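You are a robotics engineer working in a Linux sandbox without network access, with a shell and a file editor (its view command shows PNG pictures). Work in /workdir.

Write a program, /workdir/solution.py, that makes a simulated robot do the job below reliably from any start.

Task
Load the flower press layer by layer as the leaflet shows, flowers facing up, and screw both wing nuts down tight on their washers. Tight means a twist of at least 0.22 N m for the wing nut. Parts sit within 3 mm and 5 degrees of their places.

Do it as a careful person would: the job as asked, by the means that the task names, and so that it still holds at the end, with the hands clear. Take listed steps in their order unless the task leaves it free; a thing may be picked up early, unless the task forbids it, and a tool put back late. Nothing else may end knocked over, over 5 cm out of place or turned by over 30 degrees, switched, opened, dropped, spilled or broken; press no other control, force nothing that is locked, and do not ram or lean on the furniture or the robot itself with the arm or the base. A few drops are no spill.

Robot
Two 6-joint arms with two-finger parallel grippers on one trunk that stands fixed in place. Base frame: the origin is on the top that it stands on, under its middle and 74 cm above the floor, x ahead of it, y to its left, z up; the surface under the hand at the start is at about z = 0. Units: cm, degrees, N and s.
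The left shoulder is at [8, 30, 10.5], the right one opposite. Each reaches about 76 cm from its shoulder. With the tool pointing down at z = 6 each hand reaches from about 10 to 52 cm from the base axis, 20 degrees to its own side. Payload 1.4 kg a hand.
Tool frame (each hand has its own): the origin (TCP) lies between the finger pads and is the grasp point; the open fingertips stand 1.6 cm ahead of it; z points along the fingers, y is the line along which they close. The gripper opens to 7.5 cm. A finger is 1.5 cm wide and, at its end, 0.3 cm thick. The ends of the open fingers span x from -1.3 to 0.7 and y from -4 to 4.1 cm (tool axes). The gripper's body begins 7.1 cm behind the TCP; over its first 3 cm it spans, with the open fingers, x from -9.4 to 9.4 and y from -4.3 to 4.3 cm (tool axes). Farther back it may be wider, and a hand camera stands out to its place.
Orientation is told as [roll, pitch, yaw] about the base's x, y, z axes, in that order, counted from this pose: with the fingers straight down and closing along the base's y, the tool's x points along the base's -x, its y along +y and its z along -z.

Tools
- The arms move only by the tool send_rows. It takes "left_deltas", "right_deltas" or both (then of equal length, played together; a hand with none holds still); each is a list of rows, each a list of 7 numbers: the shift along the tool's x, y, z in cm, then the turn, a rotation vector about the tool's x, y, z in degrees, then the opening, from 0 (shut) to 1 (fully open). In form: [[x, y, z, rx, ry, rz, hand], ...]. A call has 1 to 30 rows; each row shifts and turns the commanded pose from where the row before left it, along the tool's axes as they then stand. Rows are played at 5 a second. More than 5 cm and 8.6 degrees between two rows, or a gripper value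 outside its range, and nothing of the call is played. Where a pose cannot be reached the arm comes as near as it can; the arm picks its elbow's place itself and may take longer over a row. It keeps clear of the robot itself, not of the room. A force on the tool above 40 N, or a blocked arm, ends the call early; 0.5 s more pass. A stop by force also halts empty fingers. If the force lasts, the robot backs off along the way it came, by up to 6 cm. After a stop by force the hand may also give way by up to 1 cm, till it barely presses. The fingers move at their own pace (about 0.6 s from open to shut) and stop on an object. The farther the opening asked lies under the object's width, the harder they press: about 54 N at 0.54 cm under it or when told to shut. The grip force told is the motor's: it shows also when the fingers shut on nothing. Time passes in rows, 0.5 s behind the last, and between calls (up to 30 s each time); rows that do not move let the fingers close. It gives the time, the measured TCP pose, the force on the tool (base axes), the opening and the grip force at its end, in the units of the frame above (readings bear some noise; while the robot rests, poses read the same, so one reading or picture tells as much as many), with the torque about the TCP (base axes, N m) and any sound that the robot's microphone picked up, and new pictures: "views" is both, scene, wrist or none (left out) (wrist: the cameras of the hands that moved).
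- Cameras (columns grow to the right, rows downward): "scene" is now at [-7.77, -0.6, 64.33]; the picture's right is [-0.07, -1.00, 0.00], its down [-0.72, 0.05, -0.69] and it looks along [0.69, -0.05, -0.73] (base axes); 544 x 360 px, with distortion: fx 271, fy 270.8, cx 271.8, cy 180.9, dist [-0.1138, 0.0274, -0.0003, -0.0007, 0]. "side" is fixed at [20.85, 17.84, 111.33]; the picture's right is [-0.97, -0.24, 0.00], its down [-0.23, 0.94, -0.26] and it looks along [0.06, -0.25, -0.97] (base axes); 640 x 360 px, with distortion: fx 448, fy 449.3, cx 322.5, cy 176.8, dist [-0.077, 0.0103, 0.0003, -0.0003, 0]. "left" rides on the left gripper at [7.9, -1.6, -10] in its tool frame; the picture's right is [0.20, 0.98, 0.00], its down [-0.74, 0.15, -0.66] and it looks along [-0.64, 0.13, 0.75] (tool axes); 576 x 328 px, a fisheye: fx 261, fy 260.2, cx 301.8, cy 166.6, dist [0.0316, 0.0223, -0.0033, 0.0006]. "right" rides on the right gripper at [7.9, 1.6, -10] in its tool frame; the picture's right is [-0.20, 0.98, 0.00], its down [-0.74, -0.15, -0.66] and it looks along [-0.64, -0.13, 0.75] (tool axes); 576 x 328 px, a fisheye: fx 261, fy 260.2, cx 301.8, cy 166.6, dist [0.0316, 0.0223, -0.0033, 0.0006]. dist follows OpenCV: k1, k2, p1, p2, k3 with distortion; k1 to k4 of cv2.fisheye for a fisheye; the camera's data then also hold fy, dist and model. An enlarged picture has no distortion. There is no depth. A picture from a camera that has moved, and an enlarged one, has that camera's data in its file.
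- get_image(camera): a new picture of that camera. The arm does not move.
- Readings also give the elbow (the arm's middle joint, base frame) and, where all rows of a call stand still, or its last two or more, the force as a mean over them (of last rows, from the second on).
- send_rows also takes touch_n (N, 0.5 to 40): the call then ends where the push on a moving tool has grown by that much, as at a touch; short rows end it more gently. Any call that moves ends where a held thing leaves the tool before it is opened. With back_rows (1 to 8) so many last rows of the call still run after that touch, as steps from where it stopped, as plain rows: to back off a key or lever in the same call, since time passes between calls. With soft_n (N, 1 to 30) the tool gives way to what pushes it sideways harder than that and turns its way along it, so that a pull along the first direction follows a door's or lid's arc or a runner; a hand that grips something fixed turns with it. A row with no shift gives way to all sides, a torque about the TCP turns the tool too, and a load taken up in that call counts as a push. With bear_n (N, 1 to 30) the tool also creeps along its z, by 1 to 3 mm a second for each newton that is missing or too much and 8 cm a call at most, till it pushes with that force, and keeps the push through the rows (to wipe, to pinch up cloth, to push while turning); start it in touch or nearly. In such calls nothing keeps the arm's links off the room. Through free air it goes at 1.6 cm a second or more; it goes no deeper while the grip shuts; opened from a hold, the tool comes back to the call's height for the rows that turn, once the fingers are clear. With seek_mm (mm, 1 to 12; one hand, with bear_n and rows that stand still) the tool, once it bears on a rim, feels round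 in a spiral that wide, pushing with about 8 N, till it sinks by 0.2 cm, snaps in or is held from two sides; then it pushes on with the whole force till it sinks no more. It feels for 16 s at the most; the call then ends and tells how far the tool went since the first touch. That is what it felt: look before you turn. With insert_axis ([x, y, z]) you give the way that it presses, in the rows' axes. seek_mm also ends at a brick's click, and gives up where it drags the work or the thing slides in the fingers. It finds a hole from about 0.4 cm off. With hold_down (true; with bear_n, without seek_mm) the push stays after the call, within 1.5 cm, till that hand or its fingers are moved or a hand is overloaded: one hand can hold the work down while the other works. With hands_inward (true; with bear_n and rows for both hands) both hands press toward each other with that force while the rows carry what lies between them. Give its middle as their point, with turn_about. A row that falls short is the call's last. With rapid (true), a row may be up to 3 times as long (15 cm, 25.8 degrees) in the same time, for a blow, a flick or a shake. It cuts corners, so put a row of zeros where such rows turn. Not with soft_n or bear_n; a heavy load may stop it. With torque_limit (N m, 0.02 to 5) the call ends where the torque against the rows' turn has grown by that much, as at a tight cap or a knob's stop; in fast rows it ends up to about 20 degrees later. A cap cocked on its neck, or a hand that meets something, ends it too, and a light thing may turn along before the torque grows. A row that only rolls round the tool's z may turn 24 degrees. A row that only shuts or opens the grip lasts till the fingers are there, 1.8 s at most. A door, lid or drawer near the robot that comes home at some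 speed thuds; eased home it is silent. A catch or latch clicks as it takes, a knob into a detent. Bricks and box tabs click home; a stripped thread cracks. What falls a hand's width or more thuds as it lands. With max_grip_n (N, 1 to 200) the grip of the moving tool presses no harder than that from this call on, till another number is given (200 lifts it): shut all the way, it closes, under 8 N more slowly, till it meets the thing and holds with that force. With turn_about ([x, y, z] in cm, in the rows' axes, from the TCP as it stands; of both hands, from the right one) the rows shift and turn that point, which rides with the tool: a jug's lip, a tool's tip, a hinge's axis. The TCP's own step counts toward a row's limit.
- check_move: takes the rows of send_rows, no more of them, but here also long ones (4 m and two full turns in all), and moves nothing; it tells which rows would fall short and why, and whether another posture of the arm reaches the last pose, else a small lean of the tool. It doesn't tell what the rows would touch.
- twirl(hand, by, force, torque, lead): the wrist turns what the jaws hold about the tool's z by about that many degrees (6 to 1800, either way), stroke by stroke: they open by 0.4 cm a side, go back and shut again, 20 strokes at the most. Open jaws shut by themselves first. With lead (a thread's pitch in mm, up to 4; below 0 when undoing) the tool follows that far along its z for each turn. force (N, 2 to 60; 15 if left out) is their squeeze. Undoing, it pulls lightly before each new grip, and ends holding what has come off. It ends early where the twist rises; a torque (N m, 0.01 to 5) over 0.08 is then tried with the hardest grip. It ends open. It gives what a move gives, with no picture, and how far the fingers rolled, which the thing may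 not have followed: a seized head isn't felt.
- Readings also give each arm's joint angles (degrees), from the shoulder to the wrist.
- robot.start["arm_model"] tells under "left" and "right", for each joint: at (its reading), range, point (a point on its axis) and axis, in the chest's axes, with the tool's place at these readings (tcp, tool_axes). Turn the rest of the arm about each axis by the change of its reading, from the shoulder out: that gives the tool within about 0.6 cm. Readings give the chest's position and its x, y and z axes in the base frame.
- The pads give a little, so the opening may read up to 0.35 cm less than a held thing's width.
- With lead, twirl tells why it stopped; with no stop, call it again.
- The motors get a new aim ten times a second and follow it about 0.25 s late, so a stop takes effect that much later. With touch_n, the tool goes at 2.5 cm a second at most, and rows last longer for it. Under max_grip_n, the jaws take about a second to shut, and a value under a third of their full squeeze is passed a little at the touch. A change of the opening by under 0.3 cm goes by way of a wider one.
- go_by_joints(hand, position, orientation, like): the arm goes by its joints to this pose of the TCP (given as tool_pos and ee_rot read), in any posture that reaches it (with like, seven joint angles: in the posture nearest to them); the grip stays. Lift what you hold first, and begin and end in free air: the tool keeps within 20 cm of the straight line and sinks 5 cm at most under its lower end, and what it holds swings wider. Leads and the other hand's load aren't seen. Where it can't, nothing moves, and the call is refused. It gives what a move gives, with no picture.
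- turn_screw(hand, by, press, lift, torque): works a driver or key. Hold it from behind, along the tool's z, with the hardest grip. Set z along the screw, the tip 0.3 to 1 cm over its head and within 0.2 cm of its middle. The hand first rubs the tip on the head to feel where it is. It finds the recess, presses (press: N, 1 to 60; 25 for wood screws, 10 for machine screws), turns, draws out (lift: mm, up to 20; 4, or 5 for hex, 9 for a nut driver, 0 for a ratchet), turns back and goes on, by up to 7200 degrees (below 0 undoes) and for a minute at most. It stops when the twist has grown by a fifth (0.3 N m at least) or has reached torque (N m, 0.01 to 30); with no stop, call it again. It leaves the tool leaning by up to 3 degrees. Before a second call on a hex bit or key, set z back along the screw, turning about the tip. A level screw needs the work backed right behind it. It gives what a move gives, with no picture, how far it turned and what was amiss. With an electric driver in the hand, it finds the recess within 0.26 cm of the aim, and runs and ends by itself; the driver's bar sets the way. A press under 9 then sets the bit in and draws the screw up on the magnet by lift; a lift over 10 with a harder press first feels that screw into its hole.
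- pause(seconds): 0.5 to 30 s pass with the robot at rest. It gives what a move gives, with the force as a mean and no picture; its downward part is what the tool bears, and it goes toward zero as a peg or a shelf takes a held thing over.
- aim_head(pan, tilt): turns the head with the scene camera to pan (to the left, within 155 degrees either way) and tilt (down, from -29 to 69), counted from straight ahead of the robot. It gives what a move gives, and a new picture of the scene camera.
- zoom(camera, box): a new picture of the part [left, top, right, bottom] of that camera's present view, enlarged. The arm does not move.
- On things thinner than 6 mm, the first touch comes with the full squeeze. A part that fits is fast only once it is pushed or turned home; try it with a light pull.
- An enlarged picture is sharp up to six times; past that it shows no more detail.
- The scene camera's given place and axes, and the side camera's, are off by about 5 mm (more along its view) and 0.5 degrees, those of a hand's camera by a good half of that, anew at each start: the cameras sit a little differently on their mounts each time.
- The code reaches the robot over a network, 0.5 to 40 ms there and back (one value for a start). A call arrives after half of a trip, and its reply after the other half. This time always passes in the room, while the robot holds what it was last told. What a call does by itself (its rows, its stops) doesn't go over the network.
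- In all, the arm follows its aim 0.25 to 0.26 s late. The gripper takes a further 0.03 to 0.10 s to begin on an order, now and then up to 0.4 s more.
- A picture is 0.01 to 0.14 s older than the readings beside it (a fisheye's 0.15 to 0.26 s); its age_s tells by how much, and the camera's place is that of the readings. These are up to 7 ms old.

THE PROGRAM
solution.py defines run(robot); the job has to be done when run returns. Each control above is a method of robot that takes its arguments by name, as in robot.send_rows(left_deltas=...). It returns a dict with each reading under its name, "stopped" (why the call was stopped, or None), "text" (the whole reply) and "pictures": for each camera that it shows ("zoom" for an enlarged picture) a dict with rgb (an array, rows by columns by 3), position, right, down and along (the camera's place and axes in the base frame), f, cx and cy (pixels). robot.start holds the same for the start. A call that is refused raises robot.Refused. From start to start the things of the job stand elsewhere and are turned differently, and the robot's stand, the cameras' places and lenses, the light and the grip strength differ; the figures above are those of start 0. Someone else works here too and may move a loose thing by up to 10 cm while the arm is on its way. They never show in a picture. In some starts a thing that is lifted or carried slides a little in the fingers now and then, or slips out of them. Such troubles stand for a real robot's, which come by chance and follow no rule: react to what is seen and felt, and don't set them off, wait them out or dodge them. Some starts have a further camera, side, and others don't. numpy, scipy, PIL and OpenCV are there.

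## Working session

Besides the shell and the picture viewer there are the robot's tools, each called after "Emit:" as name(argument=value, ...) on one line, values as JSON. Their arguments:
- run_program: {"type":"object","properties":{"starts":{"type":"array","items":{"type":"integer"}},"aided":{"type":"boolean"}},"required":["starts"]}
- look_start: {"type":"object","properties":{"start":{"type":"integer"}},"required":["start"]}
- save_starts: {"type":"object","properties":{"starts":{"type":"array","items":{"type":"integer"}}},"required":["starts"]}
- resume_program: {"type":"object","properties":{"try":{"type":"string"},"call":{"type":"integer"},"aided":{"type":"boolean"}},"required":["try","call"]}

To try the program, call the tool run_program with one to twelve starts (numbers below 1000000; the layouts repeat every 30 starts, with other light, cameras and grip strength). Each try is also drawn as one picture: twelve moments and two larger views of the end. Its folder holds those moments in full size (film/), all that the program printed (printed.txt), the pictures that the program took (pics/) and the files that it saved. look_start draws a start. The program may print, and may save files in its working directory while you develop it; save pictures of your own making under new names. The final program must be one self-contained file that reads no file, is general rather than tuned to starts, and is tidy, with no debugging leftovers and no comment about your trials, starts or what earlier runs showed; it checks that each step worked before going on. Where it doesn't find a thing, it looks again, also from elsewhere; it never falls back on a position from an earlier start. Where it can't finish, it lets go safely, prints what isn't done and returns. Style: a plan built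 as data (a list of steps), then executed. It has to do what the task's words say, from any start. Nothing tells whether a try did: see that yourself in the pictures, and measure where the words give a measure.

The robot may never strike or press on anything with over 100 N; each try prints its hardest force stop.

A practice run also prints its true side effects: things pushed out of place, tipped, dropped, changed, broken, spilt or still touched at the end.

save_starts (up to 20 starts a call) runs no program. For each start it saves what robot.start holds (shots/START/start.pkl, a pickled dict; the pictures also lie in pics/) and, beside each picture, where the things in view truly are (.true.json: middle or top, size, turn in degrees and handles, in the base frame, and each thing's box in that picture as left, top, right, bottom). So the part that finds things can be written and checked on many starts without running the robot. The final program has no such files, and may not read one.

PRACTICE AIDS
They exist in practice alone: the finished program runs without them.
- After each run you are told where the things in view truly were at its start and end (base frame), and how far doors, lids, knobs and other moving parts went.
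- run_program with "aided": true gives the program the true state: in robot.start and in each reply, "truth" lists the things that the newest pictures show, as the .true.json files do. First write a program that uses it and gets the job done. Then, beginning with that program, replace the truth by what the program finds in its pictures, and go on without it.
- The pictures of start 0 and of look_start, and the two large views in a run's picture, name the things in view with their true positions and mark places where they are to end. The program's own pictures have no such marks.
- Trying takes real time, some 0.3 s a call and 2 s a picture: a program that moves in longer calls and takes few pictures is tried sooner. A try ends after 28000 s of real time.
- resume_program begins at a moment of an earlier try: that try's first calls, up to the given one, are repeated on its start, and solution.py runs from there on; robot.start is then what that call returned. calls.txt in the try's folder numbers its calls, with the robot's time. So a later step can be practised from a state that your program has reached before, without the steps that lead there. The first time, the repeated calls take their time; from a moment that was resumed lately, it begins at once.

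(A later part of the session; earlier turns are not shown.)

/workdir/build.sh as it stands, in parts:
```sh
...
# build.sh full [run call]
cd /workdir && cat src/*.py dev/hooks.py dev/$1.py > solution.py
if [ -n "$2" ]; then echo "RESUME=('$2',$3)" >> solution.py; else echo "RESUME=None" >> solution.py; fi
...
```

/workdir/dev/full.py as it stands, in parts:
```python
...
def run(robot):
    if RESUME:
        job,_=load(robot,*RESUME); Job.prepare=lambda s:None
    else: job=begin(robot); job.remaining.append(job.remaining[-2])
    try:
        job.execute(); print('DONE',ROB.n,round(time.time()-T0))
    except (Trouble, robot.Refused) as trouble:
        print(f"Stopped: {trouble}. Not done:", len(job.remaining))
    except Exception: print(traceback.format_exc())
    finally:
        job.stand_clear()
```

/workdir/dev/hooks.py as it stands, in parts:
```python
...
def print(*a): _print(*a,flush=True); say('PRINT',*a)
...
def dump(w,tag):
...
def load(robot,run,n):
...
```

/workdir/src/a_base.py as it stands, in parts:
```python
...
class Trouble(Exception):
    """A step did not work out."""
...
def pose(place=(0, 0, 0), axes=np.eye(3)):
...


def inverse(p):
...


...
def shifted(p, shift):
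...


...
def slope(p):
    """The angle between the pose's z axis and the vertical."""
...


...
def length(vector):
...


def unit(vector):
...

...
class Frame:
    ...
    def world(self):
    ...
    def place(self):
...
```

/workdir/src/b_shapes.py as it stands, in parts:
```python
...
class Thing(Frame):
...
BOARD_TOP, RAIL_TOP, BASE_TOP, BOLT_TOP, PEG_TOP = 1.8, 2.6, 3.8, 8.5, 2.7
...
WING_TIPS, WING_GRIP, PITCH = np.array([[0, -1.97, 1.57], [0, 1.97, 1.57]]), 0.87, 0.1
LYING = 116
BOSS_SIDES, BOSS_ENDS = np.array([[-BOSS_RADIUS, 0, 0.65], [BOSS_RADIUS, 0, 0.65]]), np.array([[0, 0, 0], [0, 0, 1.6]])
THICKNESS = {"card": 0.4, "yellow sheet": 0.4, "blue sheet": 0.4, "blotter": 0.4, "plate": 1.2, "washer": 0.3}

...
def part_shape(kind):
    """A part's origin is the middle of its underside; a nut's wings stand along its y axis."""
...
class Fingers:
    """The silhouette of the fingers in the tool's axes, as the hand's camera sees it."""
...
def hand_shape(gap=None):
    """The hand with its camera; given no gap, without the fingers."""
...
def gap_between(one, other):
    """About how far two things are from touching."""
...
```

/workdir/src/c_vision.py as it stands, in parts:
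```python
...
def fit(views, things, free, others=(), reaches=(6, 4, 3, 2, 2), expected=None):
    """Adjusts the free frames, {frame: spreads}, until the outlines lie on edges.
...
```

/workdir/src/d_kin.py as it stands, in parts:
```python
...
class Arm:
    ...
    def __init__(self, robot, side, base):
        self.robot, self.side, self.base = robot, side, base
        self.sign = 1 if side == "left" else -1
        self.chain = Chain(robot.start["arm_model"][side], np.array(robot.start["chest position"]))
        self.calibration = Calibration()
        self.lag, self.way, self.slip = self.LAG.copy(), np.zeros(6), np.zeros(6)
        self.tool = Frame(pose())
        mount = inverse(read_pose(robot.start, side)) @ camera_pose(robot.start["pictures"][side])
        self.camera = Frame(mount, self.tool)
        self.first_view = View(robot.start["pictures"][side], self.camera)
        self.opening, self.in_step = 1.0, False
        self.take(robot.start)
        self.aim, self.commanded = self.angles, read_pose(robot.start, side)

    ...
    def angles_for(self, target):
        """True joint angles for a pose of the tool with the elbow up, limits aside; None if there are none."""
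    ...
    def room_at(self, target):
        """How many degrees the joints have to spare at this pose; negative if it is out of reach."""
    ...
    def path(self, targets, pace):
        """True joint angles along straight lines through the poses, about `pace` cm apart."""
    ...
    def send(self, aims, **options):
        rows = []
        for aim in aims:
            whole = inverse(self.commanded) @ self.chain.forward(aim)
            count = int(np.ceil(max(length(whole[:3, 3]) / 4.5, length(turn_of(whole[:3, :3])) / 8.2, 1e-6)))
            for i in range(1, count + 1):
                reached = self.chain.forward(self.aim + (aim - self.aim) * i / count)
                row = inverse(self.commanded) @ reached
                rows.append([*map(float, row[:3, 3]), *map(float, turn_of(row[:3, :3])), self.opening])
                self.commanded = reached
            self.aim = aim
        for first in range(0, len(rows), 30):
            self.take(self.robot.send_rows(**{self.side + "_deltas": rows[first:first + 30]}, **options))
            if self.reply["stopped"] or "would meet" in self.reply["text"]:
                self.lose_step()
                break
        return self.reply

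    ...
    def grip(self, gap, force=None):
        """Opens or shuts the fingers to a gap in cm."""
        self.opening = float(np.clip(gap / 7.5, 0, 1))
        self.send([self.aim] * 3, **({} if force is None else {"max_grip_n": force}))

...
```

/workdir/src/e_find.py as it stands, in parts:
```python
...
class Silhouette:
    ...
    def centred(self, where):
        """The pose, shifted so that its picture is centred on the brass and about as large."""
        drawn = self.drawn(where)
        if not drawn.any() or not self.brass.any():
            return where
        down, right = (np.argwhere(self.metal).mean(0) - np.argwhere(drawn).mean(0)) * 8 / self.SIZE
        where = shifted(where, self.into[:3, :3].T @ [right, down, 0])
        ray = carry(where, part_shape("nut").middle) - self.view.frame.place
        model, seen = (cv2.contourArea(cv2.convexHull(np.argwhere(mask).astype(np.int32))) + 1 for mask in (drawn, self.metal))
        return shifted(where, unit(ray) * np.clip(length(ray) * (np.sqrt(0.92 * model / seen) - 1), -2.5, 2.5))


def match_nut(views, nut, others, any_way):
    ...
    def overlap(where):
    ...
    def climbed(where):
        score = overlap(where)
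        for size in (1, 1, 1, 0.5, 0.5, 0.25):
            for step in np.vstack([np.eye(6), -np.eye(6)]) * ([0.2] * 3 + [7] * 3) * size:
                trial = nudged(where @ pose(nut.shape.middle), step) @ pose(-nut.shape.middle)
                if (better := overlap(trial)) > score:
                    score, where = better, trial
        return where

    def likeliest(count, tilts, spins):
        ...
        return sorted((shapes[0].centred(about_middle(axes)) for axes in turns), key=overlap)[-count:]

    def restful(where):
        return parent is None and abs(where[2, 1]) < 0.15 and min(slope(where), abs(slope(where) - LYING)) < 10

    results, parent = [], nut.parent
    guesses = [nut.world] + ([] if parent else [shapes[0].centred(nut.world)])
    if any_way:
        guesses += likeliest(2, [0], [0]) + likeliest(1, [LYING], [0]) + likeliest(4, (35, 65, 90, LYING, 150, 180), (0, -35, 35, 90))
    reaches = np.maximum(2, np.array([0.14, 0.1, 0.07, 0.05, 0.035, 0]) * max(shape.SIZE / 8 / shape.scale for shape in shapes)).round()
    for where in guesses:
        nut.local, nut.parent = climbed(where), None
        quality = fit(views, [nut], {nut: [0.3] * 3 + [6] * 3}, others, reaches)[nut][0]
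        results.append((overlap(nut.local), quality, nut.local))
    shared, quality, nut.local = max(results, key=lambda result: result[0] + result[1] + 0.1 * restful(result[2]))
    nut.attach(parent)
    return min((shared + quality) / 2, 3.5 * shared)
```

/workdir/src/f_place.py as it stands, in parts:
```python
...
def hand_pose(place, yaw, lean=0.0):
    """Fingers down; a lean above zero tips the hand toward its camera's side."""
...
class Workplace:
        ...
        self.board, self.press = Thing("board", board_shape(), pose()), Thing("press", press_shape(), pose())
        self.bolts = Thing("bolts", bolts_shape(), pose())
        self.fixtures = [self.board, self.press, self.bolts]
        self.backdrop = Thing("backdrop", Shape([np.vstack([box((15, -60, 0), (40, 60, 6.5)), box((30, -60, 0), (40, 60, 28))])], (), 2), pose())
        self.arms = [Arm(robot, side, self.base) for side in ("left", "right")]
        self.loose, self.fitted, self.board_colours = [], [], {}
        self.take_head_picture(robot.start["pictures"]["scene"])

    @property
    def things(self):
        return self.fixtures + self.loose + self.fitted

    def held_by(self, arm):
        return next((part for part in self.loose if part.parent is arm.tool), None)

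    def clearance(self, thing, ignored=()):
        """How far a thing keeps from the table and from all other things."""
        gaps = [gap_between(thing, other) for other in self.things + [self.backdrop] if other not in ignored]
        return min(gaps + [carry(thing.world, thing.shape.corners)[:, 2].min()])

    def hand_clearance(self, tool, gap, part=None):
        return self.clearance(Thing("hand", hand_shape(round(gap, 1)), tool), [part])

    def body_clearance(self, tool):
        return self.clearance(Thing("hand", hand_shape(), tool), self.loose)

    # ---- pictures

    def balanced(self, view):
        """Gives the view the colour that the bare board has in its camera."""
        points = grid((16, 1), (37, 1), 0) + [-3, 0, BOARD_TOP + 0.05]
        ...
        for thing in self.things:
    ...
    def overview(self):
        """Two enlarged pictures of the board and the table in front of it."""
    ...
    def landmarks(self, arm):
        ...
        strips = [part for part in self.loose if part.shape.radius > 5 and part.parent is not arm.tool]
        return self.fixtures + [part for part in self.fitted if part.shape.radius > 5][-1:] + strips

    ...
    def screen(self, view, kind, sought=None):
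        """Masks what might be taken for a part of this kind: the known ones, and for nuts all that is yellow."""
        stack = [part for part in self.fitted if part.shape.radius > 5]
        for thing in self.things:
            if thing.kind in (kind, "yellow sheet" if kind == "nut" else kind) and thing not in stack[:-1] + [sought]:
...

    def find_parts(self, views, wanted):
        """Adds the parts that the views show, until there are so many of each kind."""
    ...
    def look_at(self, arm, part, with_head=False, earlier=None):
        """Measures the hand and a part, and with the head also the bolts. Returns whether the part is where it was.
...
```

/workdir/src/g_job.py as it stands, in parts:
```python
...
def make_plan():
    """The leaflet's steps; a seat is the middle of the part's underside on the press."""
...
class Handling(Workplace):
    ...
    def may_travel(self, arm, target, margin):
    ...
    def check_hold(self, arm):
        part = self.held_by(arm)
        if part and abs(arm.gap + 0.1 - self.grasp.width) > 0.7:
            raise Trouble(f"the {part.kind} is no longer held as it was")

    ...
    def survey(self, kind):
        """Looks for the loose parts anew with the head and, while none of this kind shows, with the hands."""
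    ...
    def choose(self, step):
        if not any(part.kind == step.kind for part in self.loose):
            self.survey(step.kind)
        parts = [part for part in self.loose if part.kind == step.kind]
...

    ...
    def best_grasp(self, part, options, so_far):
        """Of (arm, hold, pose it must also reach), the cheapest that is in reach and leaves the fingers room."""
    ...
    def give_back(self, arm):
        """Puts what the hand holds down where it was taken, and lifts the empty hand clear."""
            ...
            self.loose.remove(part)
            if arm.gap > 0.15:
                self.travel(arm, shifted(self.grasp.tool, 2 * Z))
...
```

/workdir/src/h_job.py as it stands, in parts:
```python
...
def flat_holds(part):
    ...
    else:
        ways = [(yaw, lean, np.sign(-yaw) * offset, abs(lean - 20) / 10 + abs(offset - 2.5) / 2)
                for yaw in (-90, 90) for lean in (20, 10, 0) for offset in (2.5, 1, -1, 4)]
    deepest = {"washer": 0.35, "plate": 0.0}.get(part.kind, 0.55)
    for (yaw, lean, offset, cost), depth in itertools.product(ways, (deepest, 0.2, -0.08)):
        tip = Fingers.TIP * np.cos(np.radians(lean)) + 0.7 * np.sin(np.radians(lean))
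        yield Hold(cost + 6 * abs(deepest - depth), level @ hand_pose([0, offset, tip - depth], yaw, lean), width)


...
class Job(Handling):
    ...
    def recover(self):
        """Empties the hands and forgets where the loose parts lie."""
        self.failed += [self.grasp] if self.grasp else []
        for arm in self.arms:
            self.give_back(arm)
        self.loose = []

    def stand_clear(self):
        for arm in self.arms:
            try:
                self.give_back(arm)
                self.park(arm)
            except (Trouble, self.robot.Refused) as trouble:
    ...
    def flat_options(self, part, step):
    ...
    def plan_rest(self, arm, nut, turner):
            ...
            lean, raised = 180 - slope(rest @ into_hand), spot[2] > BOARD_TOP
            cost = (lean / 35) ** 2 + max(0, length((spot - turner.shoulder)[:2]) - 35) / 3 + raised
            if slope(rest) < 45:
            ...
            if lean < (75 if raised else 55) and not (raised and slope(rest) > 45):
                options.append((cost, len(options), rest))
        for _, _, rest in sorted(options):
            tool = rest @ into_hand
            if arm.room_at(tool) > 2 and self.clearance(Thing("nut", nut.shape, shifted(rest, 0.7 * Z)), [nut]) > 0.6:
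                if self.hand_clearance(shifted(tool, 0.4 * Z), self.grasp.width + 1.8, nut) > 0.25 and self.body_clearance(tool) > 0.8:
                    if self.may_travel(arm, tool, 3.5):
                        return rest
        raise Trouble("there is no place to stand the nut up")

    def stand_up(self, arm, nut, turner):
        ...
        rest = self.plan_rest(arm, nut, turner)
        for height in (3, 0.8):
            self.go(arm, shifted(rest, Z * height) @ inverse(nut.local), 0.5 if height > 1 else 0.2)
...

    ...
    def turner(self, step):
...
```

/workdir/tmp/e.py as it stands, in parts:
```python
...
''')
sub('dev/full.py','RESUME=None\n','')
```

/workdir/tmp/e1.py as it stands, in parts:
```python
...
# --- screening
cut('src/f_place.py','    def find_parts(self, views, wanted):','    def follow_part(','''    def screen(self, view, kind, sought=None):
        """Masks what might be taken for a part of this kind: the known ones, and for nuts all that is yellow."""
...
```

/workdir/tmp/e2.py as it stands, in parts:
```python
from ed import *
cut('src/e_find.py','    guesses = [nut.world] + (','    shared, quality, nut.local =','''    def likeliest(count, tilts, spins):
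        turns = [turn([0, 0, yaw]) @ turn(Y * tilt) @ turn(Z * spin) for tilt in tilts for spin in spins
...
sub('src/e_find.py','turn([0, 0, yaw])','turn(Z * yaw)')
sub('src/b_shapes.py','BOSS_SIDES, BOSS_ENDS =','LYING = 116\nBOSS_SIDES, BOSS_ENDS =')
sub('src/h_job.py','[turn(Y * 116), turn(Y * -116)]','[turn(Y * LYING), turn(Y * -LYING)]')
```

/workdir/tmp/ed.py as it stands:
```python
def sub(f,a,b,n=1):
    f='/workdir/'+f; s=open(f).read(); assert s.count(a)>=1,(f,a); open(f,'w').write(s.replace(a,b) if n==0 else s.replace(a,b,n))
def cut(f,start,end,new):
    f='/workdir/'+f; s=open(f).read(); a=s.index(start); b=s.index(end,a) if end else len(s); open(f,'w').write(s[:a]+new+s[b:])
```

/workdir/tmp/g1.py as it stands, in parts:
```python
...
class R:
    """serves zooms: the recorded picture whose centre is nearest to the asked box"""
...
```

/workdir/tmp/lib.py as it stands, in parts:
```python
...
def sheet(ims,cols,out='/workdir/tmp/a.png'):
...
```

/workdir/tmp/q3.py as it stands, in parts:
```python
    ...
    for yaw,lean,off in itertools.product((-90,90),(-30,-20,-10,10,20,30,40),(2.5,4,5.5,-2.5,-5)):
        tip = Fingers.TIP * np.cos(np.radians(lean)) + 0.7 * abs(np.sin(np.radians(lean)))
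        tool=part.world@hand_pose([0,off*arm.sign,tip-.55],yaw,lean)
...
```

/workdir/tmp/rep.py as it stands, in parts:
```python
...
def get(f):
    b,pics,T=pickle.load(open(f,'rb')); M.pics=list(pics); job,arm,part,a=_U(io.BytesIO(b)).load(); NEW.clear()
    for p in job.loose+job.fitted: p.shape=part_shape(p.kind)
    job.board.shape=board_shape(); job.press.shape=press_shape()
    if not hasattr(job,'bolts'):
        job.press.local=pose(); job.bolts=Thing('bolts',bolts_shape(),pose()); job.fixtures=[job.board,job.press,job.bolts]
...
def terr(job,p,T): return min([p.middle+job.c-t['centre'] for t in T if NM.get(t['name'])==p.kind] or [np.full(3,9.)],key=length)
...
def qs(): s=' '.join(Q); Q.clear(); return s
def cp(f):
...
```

View /workdir/tmp/a.png

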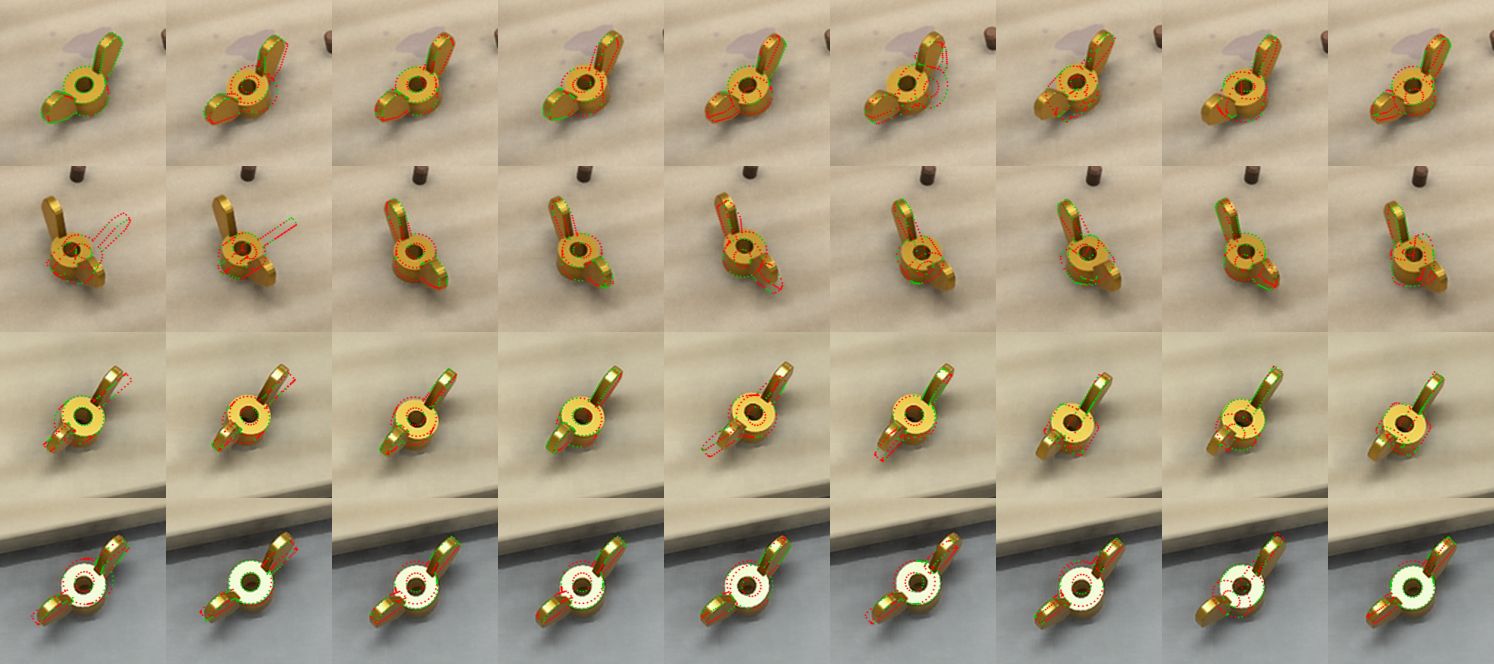

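```bash
cd /workdir/tmp && cat > e3.py <<'E'
from ed import *
sub('src/e_find.py','''is centred on the brass and about as large."""''','''is centred on the brass and, if seen from close by, about as large."""''')
sub('src/e_find.py','''        return shifted(where, unit(ray) * np.clip(length(ray) * (np.sqrt(0.92 * model / seen) - 1), -2.5, 2.5))''',
'''        farther = np.clip(length(ray) * (np.sqrt(0.92 * model / seen) - 1), -2.5, 2.5)
        return shifted(where, unit(ray) * farther * (length(ray) < 30))''')
sub('src/e_find.py','''        score = overlap(where)
        for size in (1, 1, 1, 0.5, 0.5, 0.25):
            for step in np.vstack([np.eye(6), -np.eye(6)]) * ([0.2] * 3 + [7] * 3) * size:''','''        score, tilt = overlap(where), 7 * (slope(where) > 0.01)
        for size in (1, 1, 1, 0.5, 0.5, 0.25):
            for step in np.vstack([np.eye(6), -np.eye(6)]) * [0.2, 0.2, 0.2, tilt, tilt, 7] * size:''')
E
python3 e3.py && python3 g3.py
```

```text
029_start0 10 [  0.93 218.35] m0.89 m0.88 ['[-12.29  12.4    1.81]1', '[-14.59  -7.32   1.81]1']  [-0.09 -0.01 -0.01] [-0.08 -0.03 -0.02] 3.4
029_start1 10 [  0.98 224.81] m0.8 m0.88 ['[-21.93 -12.12   0.74]88', '[-14.8    8.49   1.83]2']  [-0.1  -0.09  0.07] [-0.07 -0.05  0.  ] 3.5
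029_start3 10 [  0.98 235.  ] m0.69 m0.74 ['[-22.78   3.97   2.18]144', '[-23.35  -8.35   0.  ]0']  [-0.2   0.02  0.61] [-0.05 -0.05 -0.02] 3.8
029_start7 10 [  0.98 244.73] m0.9 m0.79 ['[-13.65   8.37   1.81]0', '[-23.33 -13.27   1.07]114']  [-0.05 -0.04 -0.02] [-0.04 -0.05  0.03] 2.5
029_start12 10 [  0.98 227.13] m0.85 m0.9 ['[-22.52  14.13   1.12]116', '[-14.79  -7.84   1.81]1']  [-0.09 -0.08  0.04] [-0.08 -0.04 -0.01] 3.6
029_start14 10 [  0.98 241.78] m0.77 m0.73 ['[-19.38   9.36   1.81]1', '[-23.95  -5.94   0.01]1']  [-0.06 -0.05 -0.01] [-0.06 -0.04 -0.02] 3.4
   (no picture near [198. 225.] )
029_start19 10 [  0.89 217.37] m0.84 m0.89 ['[-21.    -3.89   0.75]64', '[-16.28  10.36   1.8 ]0']  [-0.12  0.01  0.02] [-0.07 -0.03 -0.02] 1.8
029_start21 10 [  0.98 234.67] m0.85 m0.81 ['[-10.97  12.85   1.8 ]0', '[-22.17 -11.73   0.  ]0']  [-0.07 -0.05 -0.02] [-0.07 -0.04 -0.02] 3.7
029_start24 10 [  0.97 232.64] m0.89 m0.84 ['[-17.66  12.17   1.8 ]1', '[-21.95  -9.44   0.  ]0']  [-0.05 -0.04 -0.02] [-0.04 -0.05 -0.02] 2.7
   (no picture near [196.5 215. ] )
029_start25 10 [  0.97 203.02] m0.83 m0.7 ['[-16.87  -9.12   1.81]1', '[-21.47   6.36   0.01]1']  [-0.06 -0.03 -0.01] [-0.07 -0.05 -0.02] 3.2
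023_start15 10 [  0.95 212.6 ] m0.88 m0.71 ['[-22.45   9.03   0.01]1', '[-24.25  -4.54   0.01]1']  [-0.06 -0.07 -0.01] [-0.05 -0.05 -0.02] 3.5
023_start2 10 [  0.99 217.09] m0.9 m0.68 ['[-8.97 -9.12  1.8 ]0', '[-18.58   6.57   1.8 ]0']  [-0.07 -0.02 -0.02] [-0.08 -0.03 -0.02] 3.0
022_start11 10 [  0.98 233.82] m0.81 m0.88 ['[-22.62  11.8    1.06]109', '[-16.86  -9.22   1.81]1']  [-0.13 -0.01  0.1 ] [-0.06 -0.03 -0.01] 2.3
022_start13 10 [  0.96 229.48] m0.91 m0.85 ['[-13.74   8.06   1.81]1', '[-23.88 -10.82   1.09]116']  [-0.05 -0.04 -0.01] [-0.09 -0.05  0.02] 2.1
022_start20 10 [  0.98 225.19] m0.69 m0.89 ['[-21.21   8.17   1.29]108', '[-17.86  -9.33   1.8 ]0']  [-0.02 -0.06  0.26] [-0.07 -0.03 -0.02] 1.6

029_start7 308 press [  0.51 116.06] m0.83 m0.87 ['[-23.35 -13.27   1.11]116', '[-16.52   3.42   1.8 ]0']
```

```bash
cd /workdir/tmp && cat > e4.py <<'E'
from ed import *
sub('src/e_find.py','likeliest(2, [0], [0]) + likeliest(1, [LYING], [0]) + likeliest(4, (35, 65, 90, LYING, 150, 180), (0, -35, 35, 90))',
 '[guess for tilt in RESTING_TILTS for guess in likeliest(2, [tilt], [0])]\n        guesses += likeliest(4, (35, 65, 90, LYING, 150, 180), (0, -35, 35, 90))')
sub('src/e_find.py','min(slope(where), abs(slope(where) - LYING)) < 10','np.abs(slope(where) - RESTING_TILTS).min() < 8')
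sub('src/b_shapes.py','LYING = 116\n','LYING = 116\nRESTING_TILTS = np.array([0, 90, LYING])\n')
cut('src/e_find.py','    reaches = np.maximum(2','    for where in guesses','')
sub('src/e_find.py','others, reaches)[nut][0]','others, reaches)[nut][0]')
sub('src/e_find.py','    for where in guesses:','    reaches = (10, 8, 6, 4, 3, 2) if length(views[0].frame.place - nut.middle) < 30 else (6, 4, 3, 2, 2)\n    for where in guesses:')
E
python3 e4.py && python3 g3.py; sed -n '/^def match_nut/,$p' ../src/e_find.py
```

```text
029_start0 10 [  0.93 218.35] m0.89 m0.88 ['[-12.29  12.4    1.81]1', '[-14.59  -7.32   1.81]1']  [-0.09 -0.01 -0.01] [-0.08 -0.03 -0.02] 4.0
029_start1 10 [  0.98 224.81] m0.81 m0.88 ['[-21.92 -12.15   0.73]86', '[-14.77   8.47   1.81]1']  [-0.1  -0.11  0.11] [-0.06 -0.05 -0.01] 4.2
029_start3 10 [  0.98 235.  ] m0.77 m0.74 ['[-22.14   3.88   0.82]92', '[-23.35  -8.35   0.  ]0']  [-0.01  0.01  0.08] [-0.05 -0.05 -0.02] 2.7
029_start7 10 [  0.98 244.73] m0.9 m0.83 ['[-13.65   8.37   1.8 ]0', '[-23.35 -13.27   1.1 ]116']  [-0.05 -0.04 -0.02] [-0.04 -0.05  0.03] 3.5
029_start12 10 [  0.98 227.13] m0.85 m0.9 ['[-22.52  14.13   1.12]116', '[-14.79  -7.84   1.81]1']  [-0.09 -0.08  0.04] [-0.08 -0.04 -0.01] 4.1
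029_start14 10 [  0.98 241.78] m0.76 m0.73 ['[-19.38   9.36   1.81]1', '[-23.95  -5.94   0.01]0']  [-0.06 -0.05 -0.01] [-0.06 -0.04 -0.02] 3.7
   (no picture near [198. 225.] )
029_start19 10 [  0.89 217.37] m0.84 m0.89 ['[-21.    -3.89   0.75]64', '[-16.28  10.36   1.8 ]0']  [-0.12  0.01  0.02] [-0.07 -0.03 -0.02] 3.3
029_start21 10 [  0.98 234.67] m0.85 m0.81 ['[-10.97  12.85   1.8 ]0', '[-22.17 -11.73   0.  ]0']  [-0.07 -0.05 -0.02] [-0.07 -0.04 -0.02] 3.6
029_start24 10 [  0.97 232.64] m0.89 m0.84 ['[-17.66  12.17   1.8 ]1', '[-21.95  -9.44   0.  ]0']  [-0.05 -0.04 -0.02] [-0.04 -0.05 -0.02] 2.3
   (no picture near [196.5 215. ] )
029_start25 10 [  0.97 203.02] m0.83 m0.7 ['[-16.87  -9.12   1.81]1', '[-21.48   6.36   0.01]1']  [-0.06 -0.03 -0.01] [-0.07 -0.05 -0.01] 2.8
023_start15 10 [  0.95 212.6 ] m0.88 m0.71 ['[-22.45   9.03   0.01]1', '[-24.25  -4.54   0.01]1']  [-0.06 -0.07 -0.01] [-0.05 -0.05 -0.02] 3.4
023_start2 10 [  0.99 217.09] m0.9 m0.68 ['[-8.97 -9.12  1.8 ]0', '[-18.58   6.57   1.8 ]0']  [-0.07 -0.02 -0.02] [-0.08 -0.03 -0.02] 3.5
022_start11 10 [  0.98 233.82] m0.84 m0.88 ['[-22.62  11.79   1.1 ]111', '[-16.87  -9.21   1.81]1']  [-0.12 -0.01  0.11] [-0.07 -0.03 -0.01] 2.8
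022_start13 10 [  0.96 229.48] m0.91 m0.85 ['[-13.74   8.06   1.81]1', '[-23.88 -10.82   1.09]116']  [-0.05 -0.04 -0.01] [-0.09 -0.05  0.02] 1.9
022_start20 10 [  0.98 225.19] m0.85 m0.89 ['[-21.22   8.23   0.75]90', '[-17.86  -9.33   1.8 ]0']  [-0.03 -0.08  0.05] [-0.07 -0.03 -0.02] 2.1

029_start7 308 press [  0.51 116.06] m0.83 m0.86 ['[-23.35 -13.27   1.11]116', '[-16.52   3.42   1.8 ]0']
def match_nut(views, nut, others, any_way):
    """Finds a nut's pose from its silhouettes and then its edges. Returns how well both agree, from 0 to 1."""
    shapes = [Silhouette(view, nut.middle) for view in views]

    def overlap(where):
        pairs = [(shape.drawn(where), shape) for shape in shapes]
        return sum((a & b.metal).sum() for a, b in pairs) / (sum((a | b.brass).sum() for a, b in pairs) + 1)

    def about_middle(axes):
        return pose(nut.middle - axes @ nut.shape.middle, axes)

    def climbed(where):
        score, tilt = overlap(where), 7 * (slope(where) > 0.01)
        for size in (1, 1, 1, 0.5, 0.5, 0.25):
            for step in np.vstack([np.eye(6), -np.eye(6)]) * [0.2, 0.2, 0.2, tilt, tilt, 7] * size:
                trial = nudged(where @ pose(nut.shape.middle), step) @ pose(-nut.shape.middle)
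                if (better := overlap(trial)) > score:
                    score, where = better, trial
        return where

    def likeliest(count, tilts, spins):
        turns = [turn(Z * yaw) @ turn(Y * tilt) @ turn(Z * spin) for tilt in tilts for spin in spins
                 for yaw in range(0, 360 if tilt else 180, 20 if len(tilts) > 1 else 10)]
        return sorted((shapes[0].centred(about_middle(axes)) for axes in turns), key=overlap)[-count:]

    def restful(where):
        return parent is None and abs(where[2, 1]) < 0.15 and np.abs(slope(where) - RESTING_TILTS).min() < 8

    results, parent = [], nut.parent
    guesses = [nut.world] + ([] if parent else [shapes[0].centred(nut.world)])
    if any_way:
        guesses += [guess for tilt in RESTING_TILTS for guess in likeliest(2, [tilt], [0])]
        guesses += likeliest(4, (35, 65, 90, LYING, 150, 180), (0, -35, 35, 90))
    reaches = (10, 8, 6, 4, 3, 2) if length(views[0].frame.place - nut.middle) < 30 else (6, 4, 3, 2, 2)
    for where in guesses:
        nut.local, nut.parent = climbed(where), None
        quality = fit(views, [nut], {nut: [0.3] * 3 + [6] * 3}, others, reaches)[nut][0]
        results.append((overlap(nut.local), quality, nut.local))
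    shared, quality, nut.local = max(results, key=lambda result: result[0] + result[1] + 0.1 * restful(result[2]))
    nut.attach(parent)
    return min((shared + quality) / 2, 3.5 * shared)
```

```bash
cd /workdir/tmp && cat > g5.py <<'E'
exec(open('/workdir/tmp/g1.py').read().split("if __name__")[0])
for d in sorted(glob.glob('/workdir/runs/02[39]*')):
    r=os.path.basename(d); ns=[int(os.path.basename(j)[:3]) for j in sorted(glob.glob(d+'/pics/*_zoom.json')) if json.load(open(j))['f']<700 and json.load(open(j))['position'][2]>55]
    ns=[n for n in ns if n>30 and n+1 in ns]
    for n in ns[:2]:
        cpn=max(k for k in (int(os.path.basename(f)[2:-4]) for f in glob.glob(d+'/cp*.pkl')) if k<n)
        job=cp(f'{r}/cp{cpn}.pkl'); job.robot=R(job,r,[n,n+1]); job.loose=[]
        for a in job.arms: a.hulls=lambda:[]
        views=job.overview(); top=[p for p in job.fitted if p.shape.radius>5][-1:]
        q=fit(views,[job.press,job.bolts]+top,{job.head:[0]*6},job.things,(2,))
        print(r,n,len(job.fitted),[np.round(v,2) for v in q.values()])
E
python3 g5.py; cat > g6.py <<'E'
exec(open('/workdir/tmp/rep.py').read())
from multiprocessing import Pool
import os
def one(f):
    try: job,arm,part,a,T=get(f)
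    except Exception as e: return None
    if part.kind!='nut': return None
    r=job.look_at(arm,part,*a); return f[14:],r,terr(job,part,T),slope(part.world),qs()
fs=[f for r in ('029_start3','029_start7','029_start14','029_start1','029_start24') for f in sorted(glob.glob(f'/workdir/runs/{r}/look*.pkl'))]
with Pool(2) as p: out=[o for o in p.map(one,fs) if o]
pickle.dump(out,open(sys.argv[1],'wb')); print(len(out),sum(o[1] for o in out),np.median([length(o[2]) for o in out]))
E
time python3 g6.py new.pkl; mv ../src ../src_new && cp -r ../src_bak4 ../src && python3 g6.py old.pkl; rm -rf ../src && mv ../src_new ../src; python3 - <<'E'
import pickle,numpy as np
np.set_printoptions(precision=2,suppress=True)
for a,b in zip(pickle.load(open('/workdir/tmp/old.pkl','rb')),pickle.load(open('/workdir/tmp/new.pkl','rb'))):
    if a[1]!=b[1] or np.abs(a[2]-b[2]).max()>0.08 or abs(a[3]-b[3])>4: print(a[0],a[1],a[2],round(a[3]),a[4],'|',b[1],b[2],round(b[3]),b[4])
E
```

```text
023_start15 191 5 [array([  0.71, 102.1 ]), array([ 0.55, 45.03]), array([  0.88, 292.01])]
023_start15 277 7 [array([  0.87, 102.1 ]), array([ 0.74, 27.24]), array([  0.8 , 304.23])]
023_start2 264 3 [array([  0.65, 106.54]), array([ 0.73, 55.92]), array([  0.81, 298.6 ])]
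023_start2 314 3 [array([  0.69, 106.54]), array([ 0.73, 55.92]), array([  0.78, 298.6 ])]
   (no picture near [206. 217.] )
029_start0 187 5 [array([  0.21, 113.42]), array([ 0.75, 42.01]), array([  0.69, 291.53])]
   (no picture near [206. 217.] )
029_start0 193 5 [array([  0.22, 113.42]), array([ 0.75, 42.01]), array([  0.69, 291.53])]
029_start1 614 10 [array([ 0.16, 76.1 ]), array([ 0.  , 12.49]), array([  0.91, 300.43])]
029_start14 448 10 [array([  0.15, 114.19]), array([ 0. , 13.4]), array([  0.9 , 307.52])]
029_start14 461 10 [array([  0.16, 114.19]), array([ 0. , 13.4]), array([  0.9 , 307.52])]
   (no picture near [198. 225.] )
029_start19 111 2 [array([  0.13, 126.15]), array([ 0.81, 54.92]), array([  0.72, 287.35])]
   (no picture near [198. 225.] )
029_start19 213 5 [array([  0.07, 126.15]), array([ 0.8 , 41.95]), array([  0.69, 294.04])]
029_start24 537 10 [array([  0.27, 113.66]), array([ 0. , 12.8]), array([  0.96, 308.96])]
   (no picture near [196.5 215. ] )
029_start25 148 3 [array([ 0.85, 98.38]), array([ 0.86, 50.02]), array([  0.7 , 277.96])]
   (no picture near [196.5 215. ] )
029_start25 176 3 [array([ 0.84, 98.38]), array([ 0.85, 50.02]), array([  0.69, 277.96])]
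029_start3 455 9 [array([  0.68, 117.29]), array([ 0.78, 26.18]), array([  0.96, 326.1 ])]
029_start7 361 9 [array([  0.51, 116.06]), array([ 0.64, 26.46]), array([  0.91, 314.16])]
029_start7 401 9 [array([  0.29, 116.06]), array([ 0.07, 26.46]), array([  0.07, 314.16])]
202 195 0.09543840627020744
202 194 0.09561194828702071
029_start14/look0408.pkl True [0.1  0.02 0.08] 0 o0.78 m0.39 m0.72 | True [ 0.2  -0.05 -0.08] 0 o0.78 m0.39 m0.82
029_start14/look0420.pkl True [0.1  0.02 0.09] 1 o0.79 m0.4 m0.74 | True [ 0.22 -0.05 -0.11] 1 o0.79 m0.4 m0.79
029_start1/look0501.pkl True [ 0.43 -0.69 -0.33] 58 o0.81 m0.49 m0.51 o0.73 | True [ 0.68 -0.7  -1.49] 104 o0.81 m0.49 m0.51 o0.67
029_start1/look0556.pkl False [-0.53  0.14  0.93] 99 o0.58 o0.58 m0.36 m0.26 | True [ 0.03  0.02 -0.02] 1 o0.58 o0.58 m0.45 m0.68
029_start1/look0568.pkl True [ 0.12 -0.13 -1.18] 171 o0.59 o0.61 m0.32 m0.58 | True [ 0.02  0.02 -0.01] 1 o0.59 o0.61 m0.4 m0.71
029_start1/look0574.pkl True [ 0.08 -0.15  0.09] 14 o0.79 m0.58 m0.74 | True [-0.1   0.04 -0.01] 2 o0.79 m0.56 m0.73
029_start24/look0507.pkl True [ 0.05 -0.26 -1.16] 163 o0.9 m0.63 m0.63 | True [-0.33  0.1  -0.01] 2 o0.9 m0.63 m0.67
real	1m18.871s
user	2m27.421s
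sys	0m2.752s
```

```bash
cd /workdir/tmp && cat > e5.py <<'E'
from ed import *
# holds
sub('src/h_job.py','''        ways = [(yaw, lean, np.sign(-yaw) * offset, abs(lean - 20) / 10 + abs(offset - 2.5) / 2)
                for yaw in (-90, 90) for lean in (20, 10, 0) for offset in (2.5, 1, -1, 4)]''','''        stances = [*itertools.product((20, 10, 0), (2.5, 1, -1, 4)), (30, 2.5), (30, 4), (0, -2.5), (0, -4), (-10, -2.5), (-20, -2.5)]
        ways = [(yaw, lean, np.sign(-yaw) * offset, abs(lean - 20) / 10 + (lean > 20) + abs(offset - 2.5) / 2)
                for yaw in (-90, 90) for lean, offset in stances]''')
sub('src/h_job.py','0.7 * np.sin(np.radians(lean))','0.7 * abs(np.sin(np.radians(lean)))')
# choose, survey
sub('src/g_job.py','''        if not any(part.kind == step.kind for part in self.loose):
            self.survey(step.kind)''','''        if sum(part.kind == step.kind for part in self.loose) < self.wanted.count(step.kind):
            self.survey(step.kind)''')
sub('src/g_job.py','''        self.loose = []
        self.find_parts(self.overview(), self.wanted)
''','''        self.loose, views = [], self.overview()
        marks = [self.bolts, ([self.press] + self.stack)[-1]]
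        if max(fit(views, marks, {self.head: [0] * 6}, self.things, (2,)).values())[0] < 0.25:
            raise Trouble("the press does not stand in its guides")
        self.find_parts(views, self.wanted)
''')
sub('src/f_place.py','''    def held_by(self, arm):''','''    @property
    def stack(self):
        return [part for part in self.fitted if part.shape.radius > 5]

    def held_by(self, arm):''')
sub('src/f_place.py','self.fixtures + [part for part in self.fitted if part.shape.radius > 5][-1:] + strips','self.fixtures + self.stack[-1:] + strips')
sub('src/f_place.py','        stack = [part for part in self.fitted if part.shape.radius > 5]\n','        stack = self.stack\n')
# lost parts
sub('src/g_job.py','''        if part and abs(arm.gap + 0.1 - self.grasp.width) > 0.7:''','''        if part and (arm.lost_hold or abs(arm.gap + 0.1 - self.grasp.width) > 0.7):''')
sub('src/g_job.py','''            if arm.gap > 0.15:''','''            if arm.gap > 0.15 and not arm.lost_hold:''')
sub('src/d_kin.py','''        self.opening, self.in_step = 1.0, False
''','''        self.opening, self.in_step, self.lost_hold = 1.0, False, False
''')
sub('src/d_kin.py','''            if self.reply["stopped"] or "would meet" in self.reply["text"]:
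''','''            self.lost_hold |= "left the tool" in (self.reply["stopped"] or "")
            if self.reply["stopped"] or "would meet" in self.reply["text"]:
''')
sub('src/d_kin.py','''        self.opening = float(np.clip(gap / 7.5, 0, 1))
''','''        self.opening, self.lost_hold = float(np.clip(gap / 7.5, 0, 1)), False
''')
sub('src/h_job.py','''        self.failed += [self.grasp] if self.grasp else []
        for arm in self.arms:
            self.give_back(arm)
        self.loose = []

    def stand_clear(self):
        for arm in self.arms:''','''        self.failed += [self.grasp] if self.grasp else []
        for arm in self.busy_first():
            self.give_back(arm)
        self.loose = []

    def busy_first(self):
        return sorted(self.arms, key=lambda arm: (self.held_by(arm) is None, arm.tool.place[2]))

    def stand_clear(self):
        for arm in self.busy_first():''')
# places to set a nut down
sub('src/h_job.py','''max(0, length((spot - turner.shoulder)[:2]) - 35) / 3 + raised''','''raised + sum(max(0, length((spot - a.shoulder)[:2]) / 6 - 5.5) ** 2 for a in {arm, turner})''')
sub('src/h_job.py','''        for _, _, rest in sorted(options):
            tool = rest @ into_hand
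            if arm.room_at(tool) > 2 and self.clearance(Thing("nut", nut.shape, shifted(rest, 0.7 * Z)), [nut]) > 0.6:
                if self.hand_clearance(shifted(tool, 0.4 * Z), self.grasp.width + 1.8, nut) > 0.25 and self.body_clearance(tool) > 0.8:
                    if self.may_travel(arm, tool, 3.5):
                        return rest
''','''        for _, _, rest, raised in sorted(options):
            tool, gap = rest @ into_hand, self.grasp.width + 1.8
            if (arm.room_at(tool) > 2 and self.clearance(Thing("nut", nut.shape, shifted(rest, 0.7 * Z)), [nut]) > 0.6
                    and self.hand_clearance(shifted(tool, 0.4 * Z), gap, nut) > 0.25 and self.body_clearance(tool) > 0.8
                    and (raised or self.press_clearance(tool, gap) > 1) and self.may_travel(arm, tool, 3.5)):
                return rest
''')
sub('src/h_job.py','options.append((cost, len(options), rest))','options.append((cost, len(options), rest, raised))')
sub('src/h_job.py','for height in (3, 0.8):','for height in (3, 1):')
sub('src/f_place.py','''    # ---- pictures
''','''    def press_clearance(self, tool, gap):
        """How far the hand keeps from the press, also if the fingers should shut."""
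        hands = [Thing("hand", hand_shape(round(width, 1)), tool) for width in (gap, gap / 2, 0)]
        return min(gap_between(hand, thing) for hand in hands for thing in [self.press, self.bolts] + self.fitted)

    # ---- pictures
''')
sub('dev/hooks.py',"""    for p in job.loose+job.fitted: p.shape=part_shape(p.kind)
    job.board""","""    for p in job.loose+job.fitted: p.shape=part_shape(p.kind)
    for a in job.arms: a.lost_hold=False
    job.board""")
sub('dev/full.py',"; job.remaining.append(job.remaining[-2])","")
E
python3 e5.py && cat > g7.py <<'E'
exec(open('/workdir/tmp/rep.py').read())
job=cp('029_start21/cp10.pkl'); job.loose=[]
part=Thing('card',part_shape('card'),pose([0,0,BASE_TOP+0.3]))
stances = [*itertools.product((20, 10, 0), (2.5, 1, -1, 4)), (30, 2.5), (30, 4), (0, -2.5), (0, -4), (-10, -2.5), (-20, -2.5)]
for lean,off in stances:
    tip = Fingers.TIP * np.cos(np.radians(lean)) + 0.7 * abs(np.sin(np.radians(lean)))
    t=part.world@hand_pose([0,off,tip-0.55+0.3],-90,lean)
    print(lean,off,'body',round(job.body_clearance(t),2),'bolts',round(gap_between(Thing('h',hand_shape(5.2),t),job.bolts),2),end=' | ')
print()
# which holds are there for the troublesome strips
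for r in ('029_start0','029_start19','029_start25'):
    job=cp(r+'/cp10.pkl'); job.may_travel=lambda *a:True; step=make_plan()[0]
    for p in job.loose:
        if p.shape.radius>5:
            g=job.best_grasp(p,job.flat_options(p,step),None); loc=inverse(p.world)@g.tool
            print(r,p.kind,p.place,g.arm.side,'lean',round(180-slope(g.tool)),'off',loc[1,3].round(1),'room',round(g.arm.room_at(g.tool),1),g.arm.angles_for(g.tool).round())
E
python3 g7.py
```

```text
20 2.5 body 2.49 bolts 2.49 | 20 1 body 2.52 bolts 3.0 | 20 -1 body 2.33 bolts 2.33 | 20 4 body 1.16 bolts 2.32 | 10 2.5 body 2.6 bolts 3.0 | 10 1 body 2.6 bolts 3.0 | 10 -1 body 2.34 bolts 2.44 | 10 4 body 1.72 bolts 2.32 | 0 2.5 body 2.9 bolts 3.0 | 0 1 body 2.59 bolts 2.86 | 0 -1 body 1.22 bolts 2.31 | 0 4 body 2.27 bolts 2.4 | 30 2.5 body 1.76 bolts 1.85 | 30 4 body 0.51 bolts 2.32 | 0 -2.5 body 0.13 bolts 2.29 | 0 -4 body -0.28 bolts 2.28 | -10 -2.5 body -0.28 bolts 2.27 | -20 -2.5 body -0.28 bolts 2.15 | 
029_start0 blotter [ 1.41 25.53  2.6 ] right lean 20 off -2.5 room 18.7 [ 49.  54.  46.  65.  77. -40.]
029_start0 blotter [ 9.63 25.53  2.6 ] left lean 30 off 2.5 room 28.3 [ 15.  35.  80.  57.  61. -73.]
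029_start0 blue sheet [-15.    25.51   2.6 ] right lean 20 off -2.5 room 41.2 [ 66.  28.  89.  44.  82. -23.]
029_start0 card [-6.75 25.51  2.6 ] right lean 20 off -2.5 room 33.8 [ 56.  38.  74.  52.  79. -32.]
029_start0 card [-15.01 -25.6    2.6 ] right lean 0 off -2.5 room 1.9 [ -24.  -16.  139.   57.   90. -114.]
029_start0 plate [ -6.82 -25.53   2.6 ] right lean 10 off -2.5 room 2.7 [ -22.    4.  119.   61.   81. -113.]
029_start0 yellow sheet [  1.41 -25.54   2.6 ] right lean 20 off -2.5 room 2.3 [ -22.   24.   95.   69.   71. -113.]
029_start19 blotter [ 1.4  25.52  2.6 ] right lean 20 off -2.5 room 20.3 [ 49.  53.  48.  64.  77. -39.]
029_start19 blotter [ 9.63 25.53  2.6 ] left lean 30 off 2.5 room 28.1 [ 15.  35.  79.  57.  61. -73.]
029_start19 blue sheet [-15.    25.52   2.6 ] right lean 20 off -2.5 room 41.3 [ 66.  28.  89.  44.  82. -22.]
029_start19 card [-6.77 25.49  2.6 ] right lean 20 off -2.5 room 34.2 [ 56.  37.  74.  51.  79. -32.]
029_start19 card [-15.01 -25.62   2.6 ] right lean 0 off -2.5 room 1.5 [ -25.  -17.  139.   57.   90. -114.]
029_start19 plate [ -6.83 -25.52   2.6 ] right lean 10 off -2.5 room 2.6 [ -23.    3.  119.   61.   81. -113.]
029_start19 yellow sheet [  1.4  -25.53   2.6 ] right lean 20 off -2.5 room 2.3 [ -22.   23.   96.   69.   72. -113.]
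029_start25 blotter [ 1.41 25.52  2.6 ] left lean 20 off 2.5 room 34.7 [ 16.   6. 118.  51.  71. -73.]
029_start25 blotter [ 9.68 25.53  2.6 ] left lean 20 off 2.5 room 28.9 [ 12.  23.  96.  57.  70. -77.]
029_start25 blue sheet [-15.   25.5   2.6] left lean 20 off 2.5 room 25.5 [ 34. -33. 147.  54.  74. -54.]
029_start25 card [-6.76 25.48  2.6 ] left lean 20 off 2.5 room 35.7 [ 22. -12. 135.  50.  72. -67.]
029_start25 card [-15.   -25.59   2.6 ] right lean 10 off -2.5 room 5.9 [ -19.  -32.  146.   69.   81. -110.]
029_start25 plate [ -6.82 -25.51   2.6 ] right lean 20 off -2.5 room 4.8 [ -19.   -9.  131.   65.   71. -111.]
029_start25 yellow sheet [  1.39 -25.53   2.6 ] right lean 20 off -2.5 room 10.4 [ -14.    8.  115.   62.   71. -105.]
```

```bash
cd /workdir/tmp && cat > g8.py <<'E'
exec(open('/workdir/tmp/lib.py').read())
ims=[];ims2=[]
for s in range(30):
    f=f'/workdir/shots/{s}/pics/000_scene'; im=cv2.imread(f+'.png')[...,::-1]; T=json.load(open(f+'.true.json')); T=T if isinstance(T,list) else T['things']
    t=[t for t in T if 'leaflet' in t['name']][0]; b=[int(v) for v in t[[k for k in t if 'box' in k][0]]]
    ims.append(cv2.resize(im[max(0,b[1]):b[3],max(0,b[0]):b[2]],(246,170),interpolation=cv2.INTER_CUBIC))
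sheet(ims,6)
E
python3 g8.py
```

```text
(no output)
```

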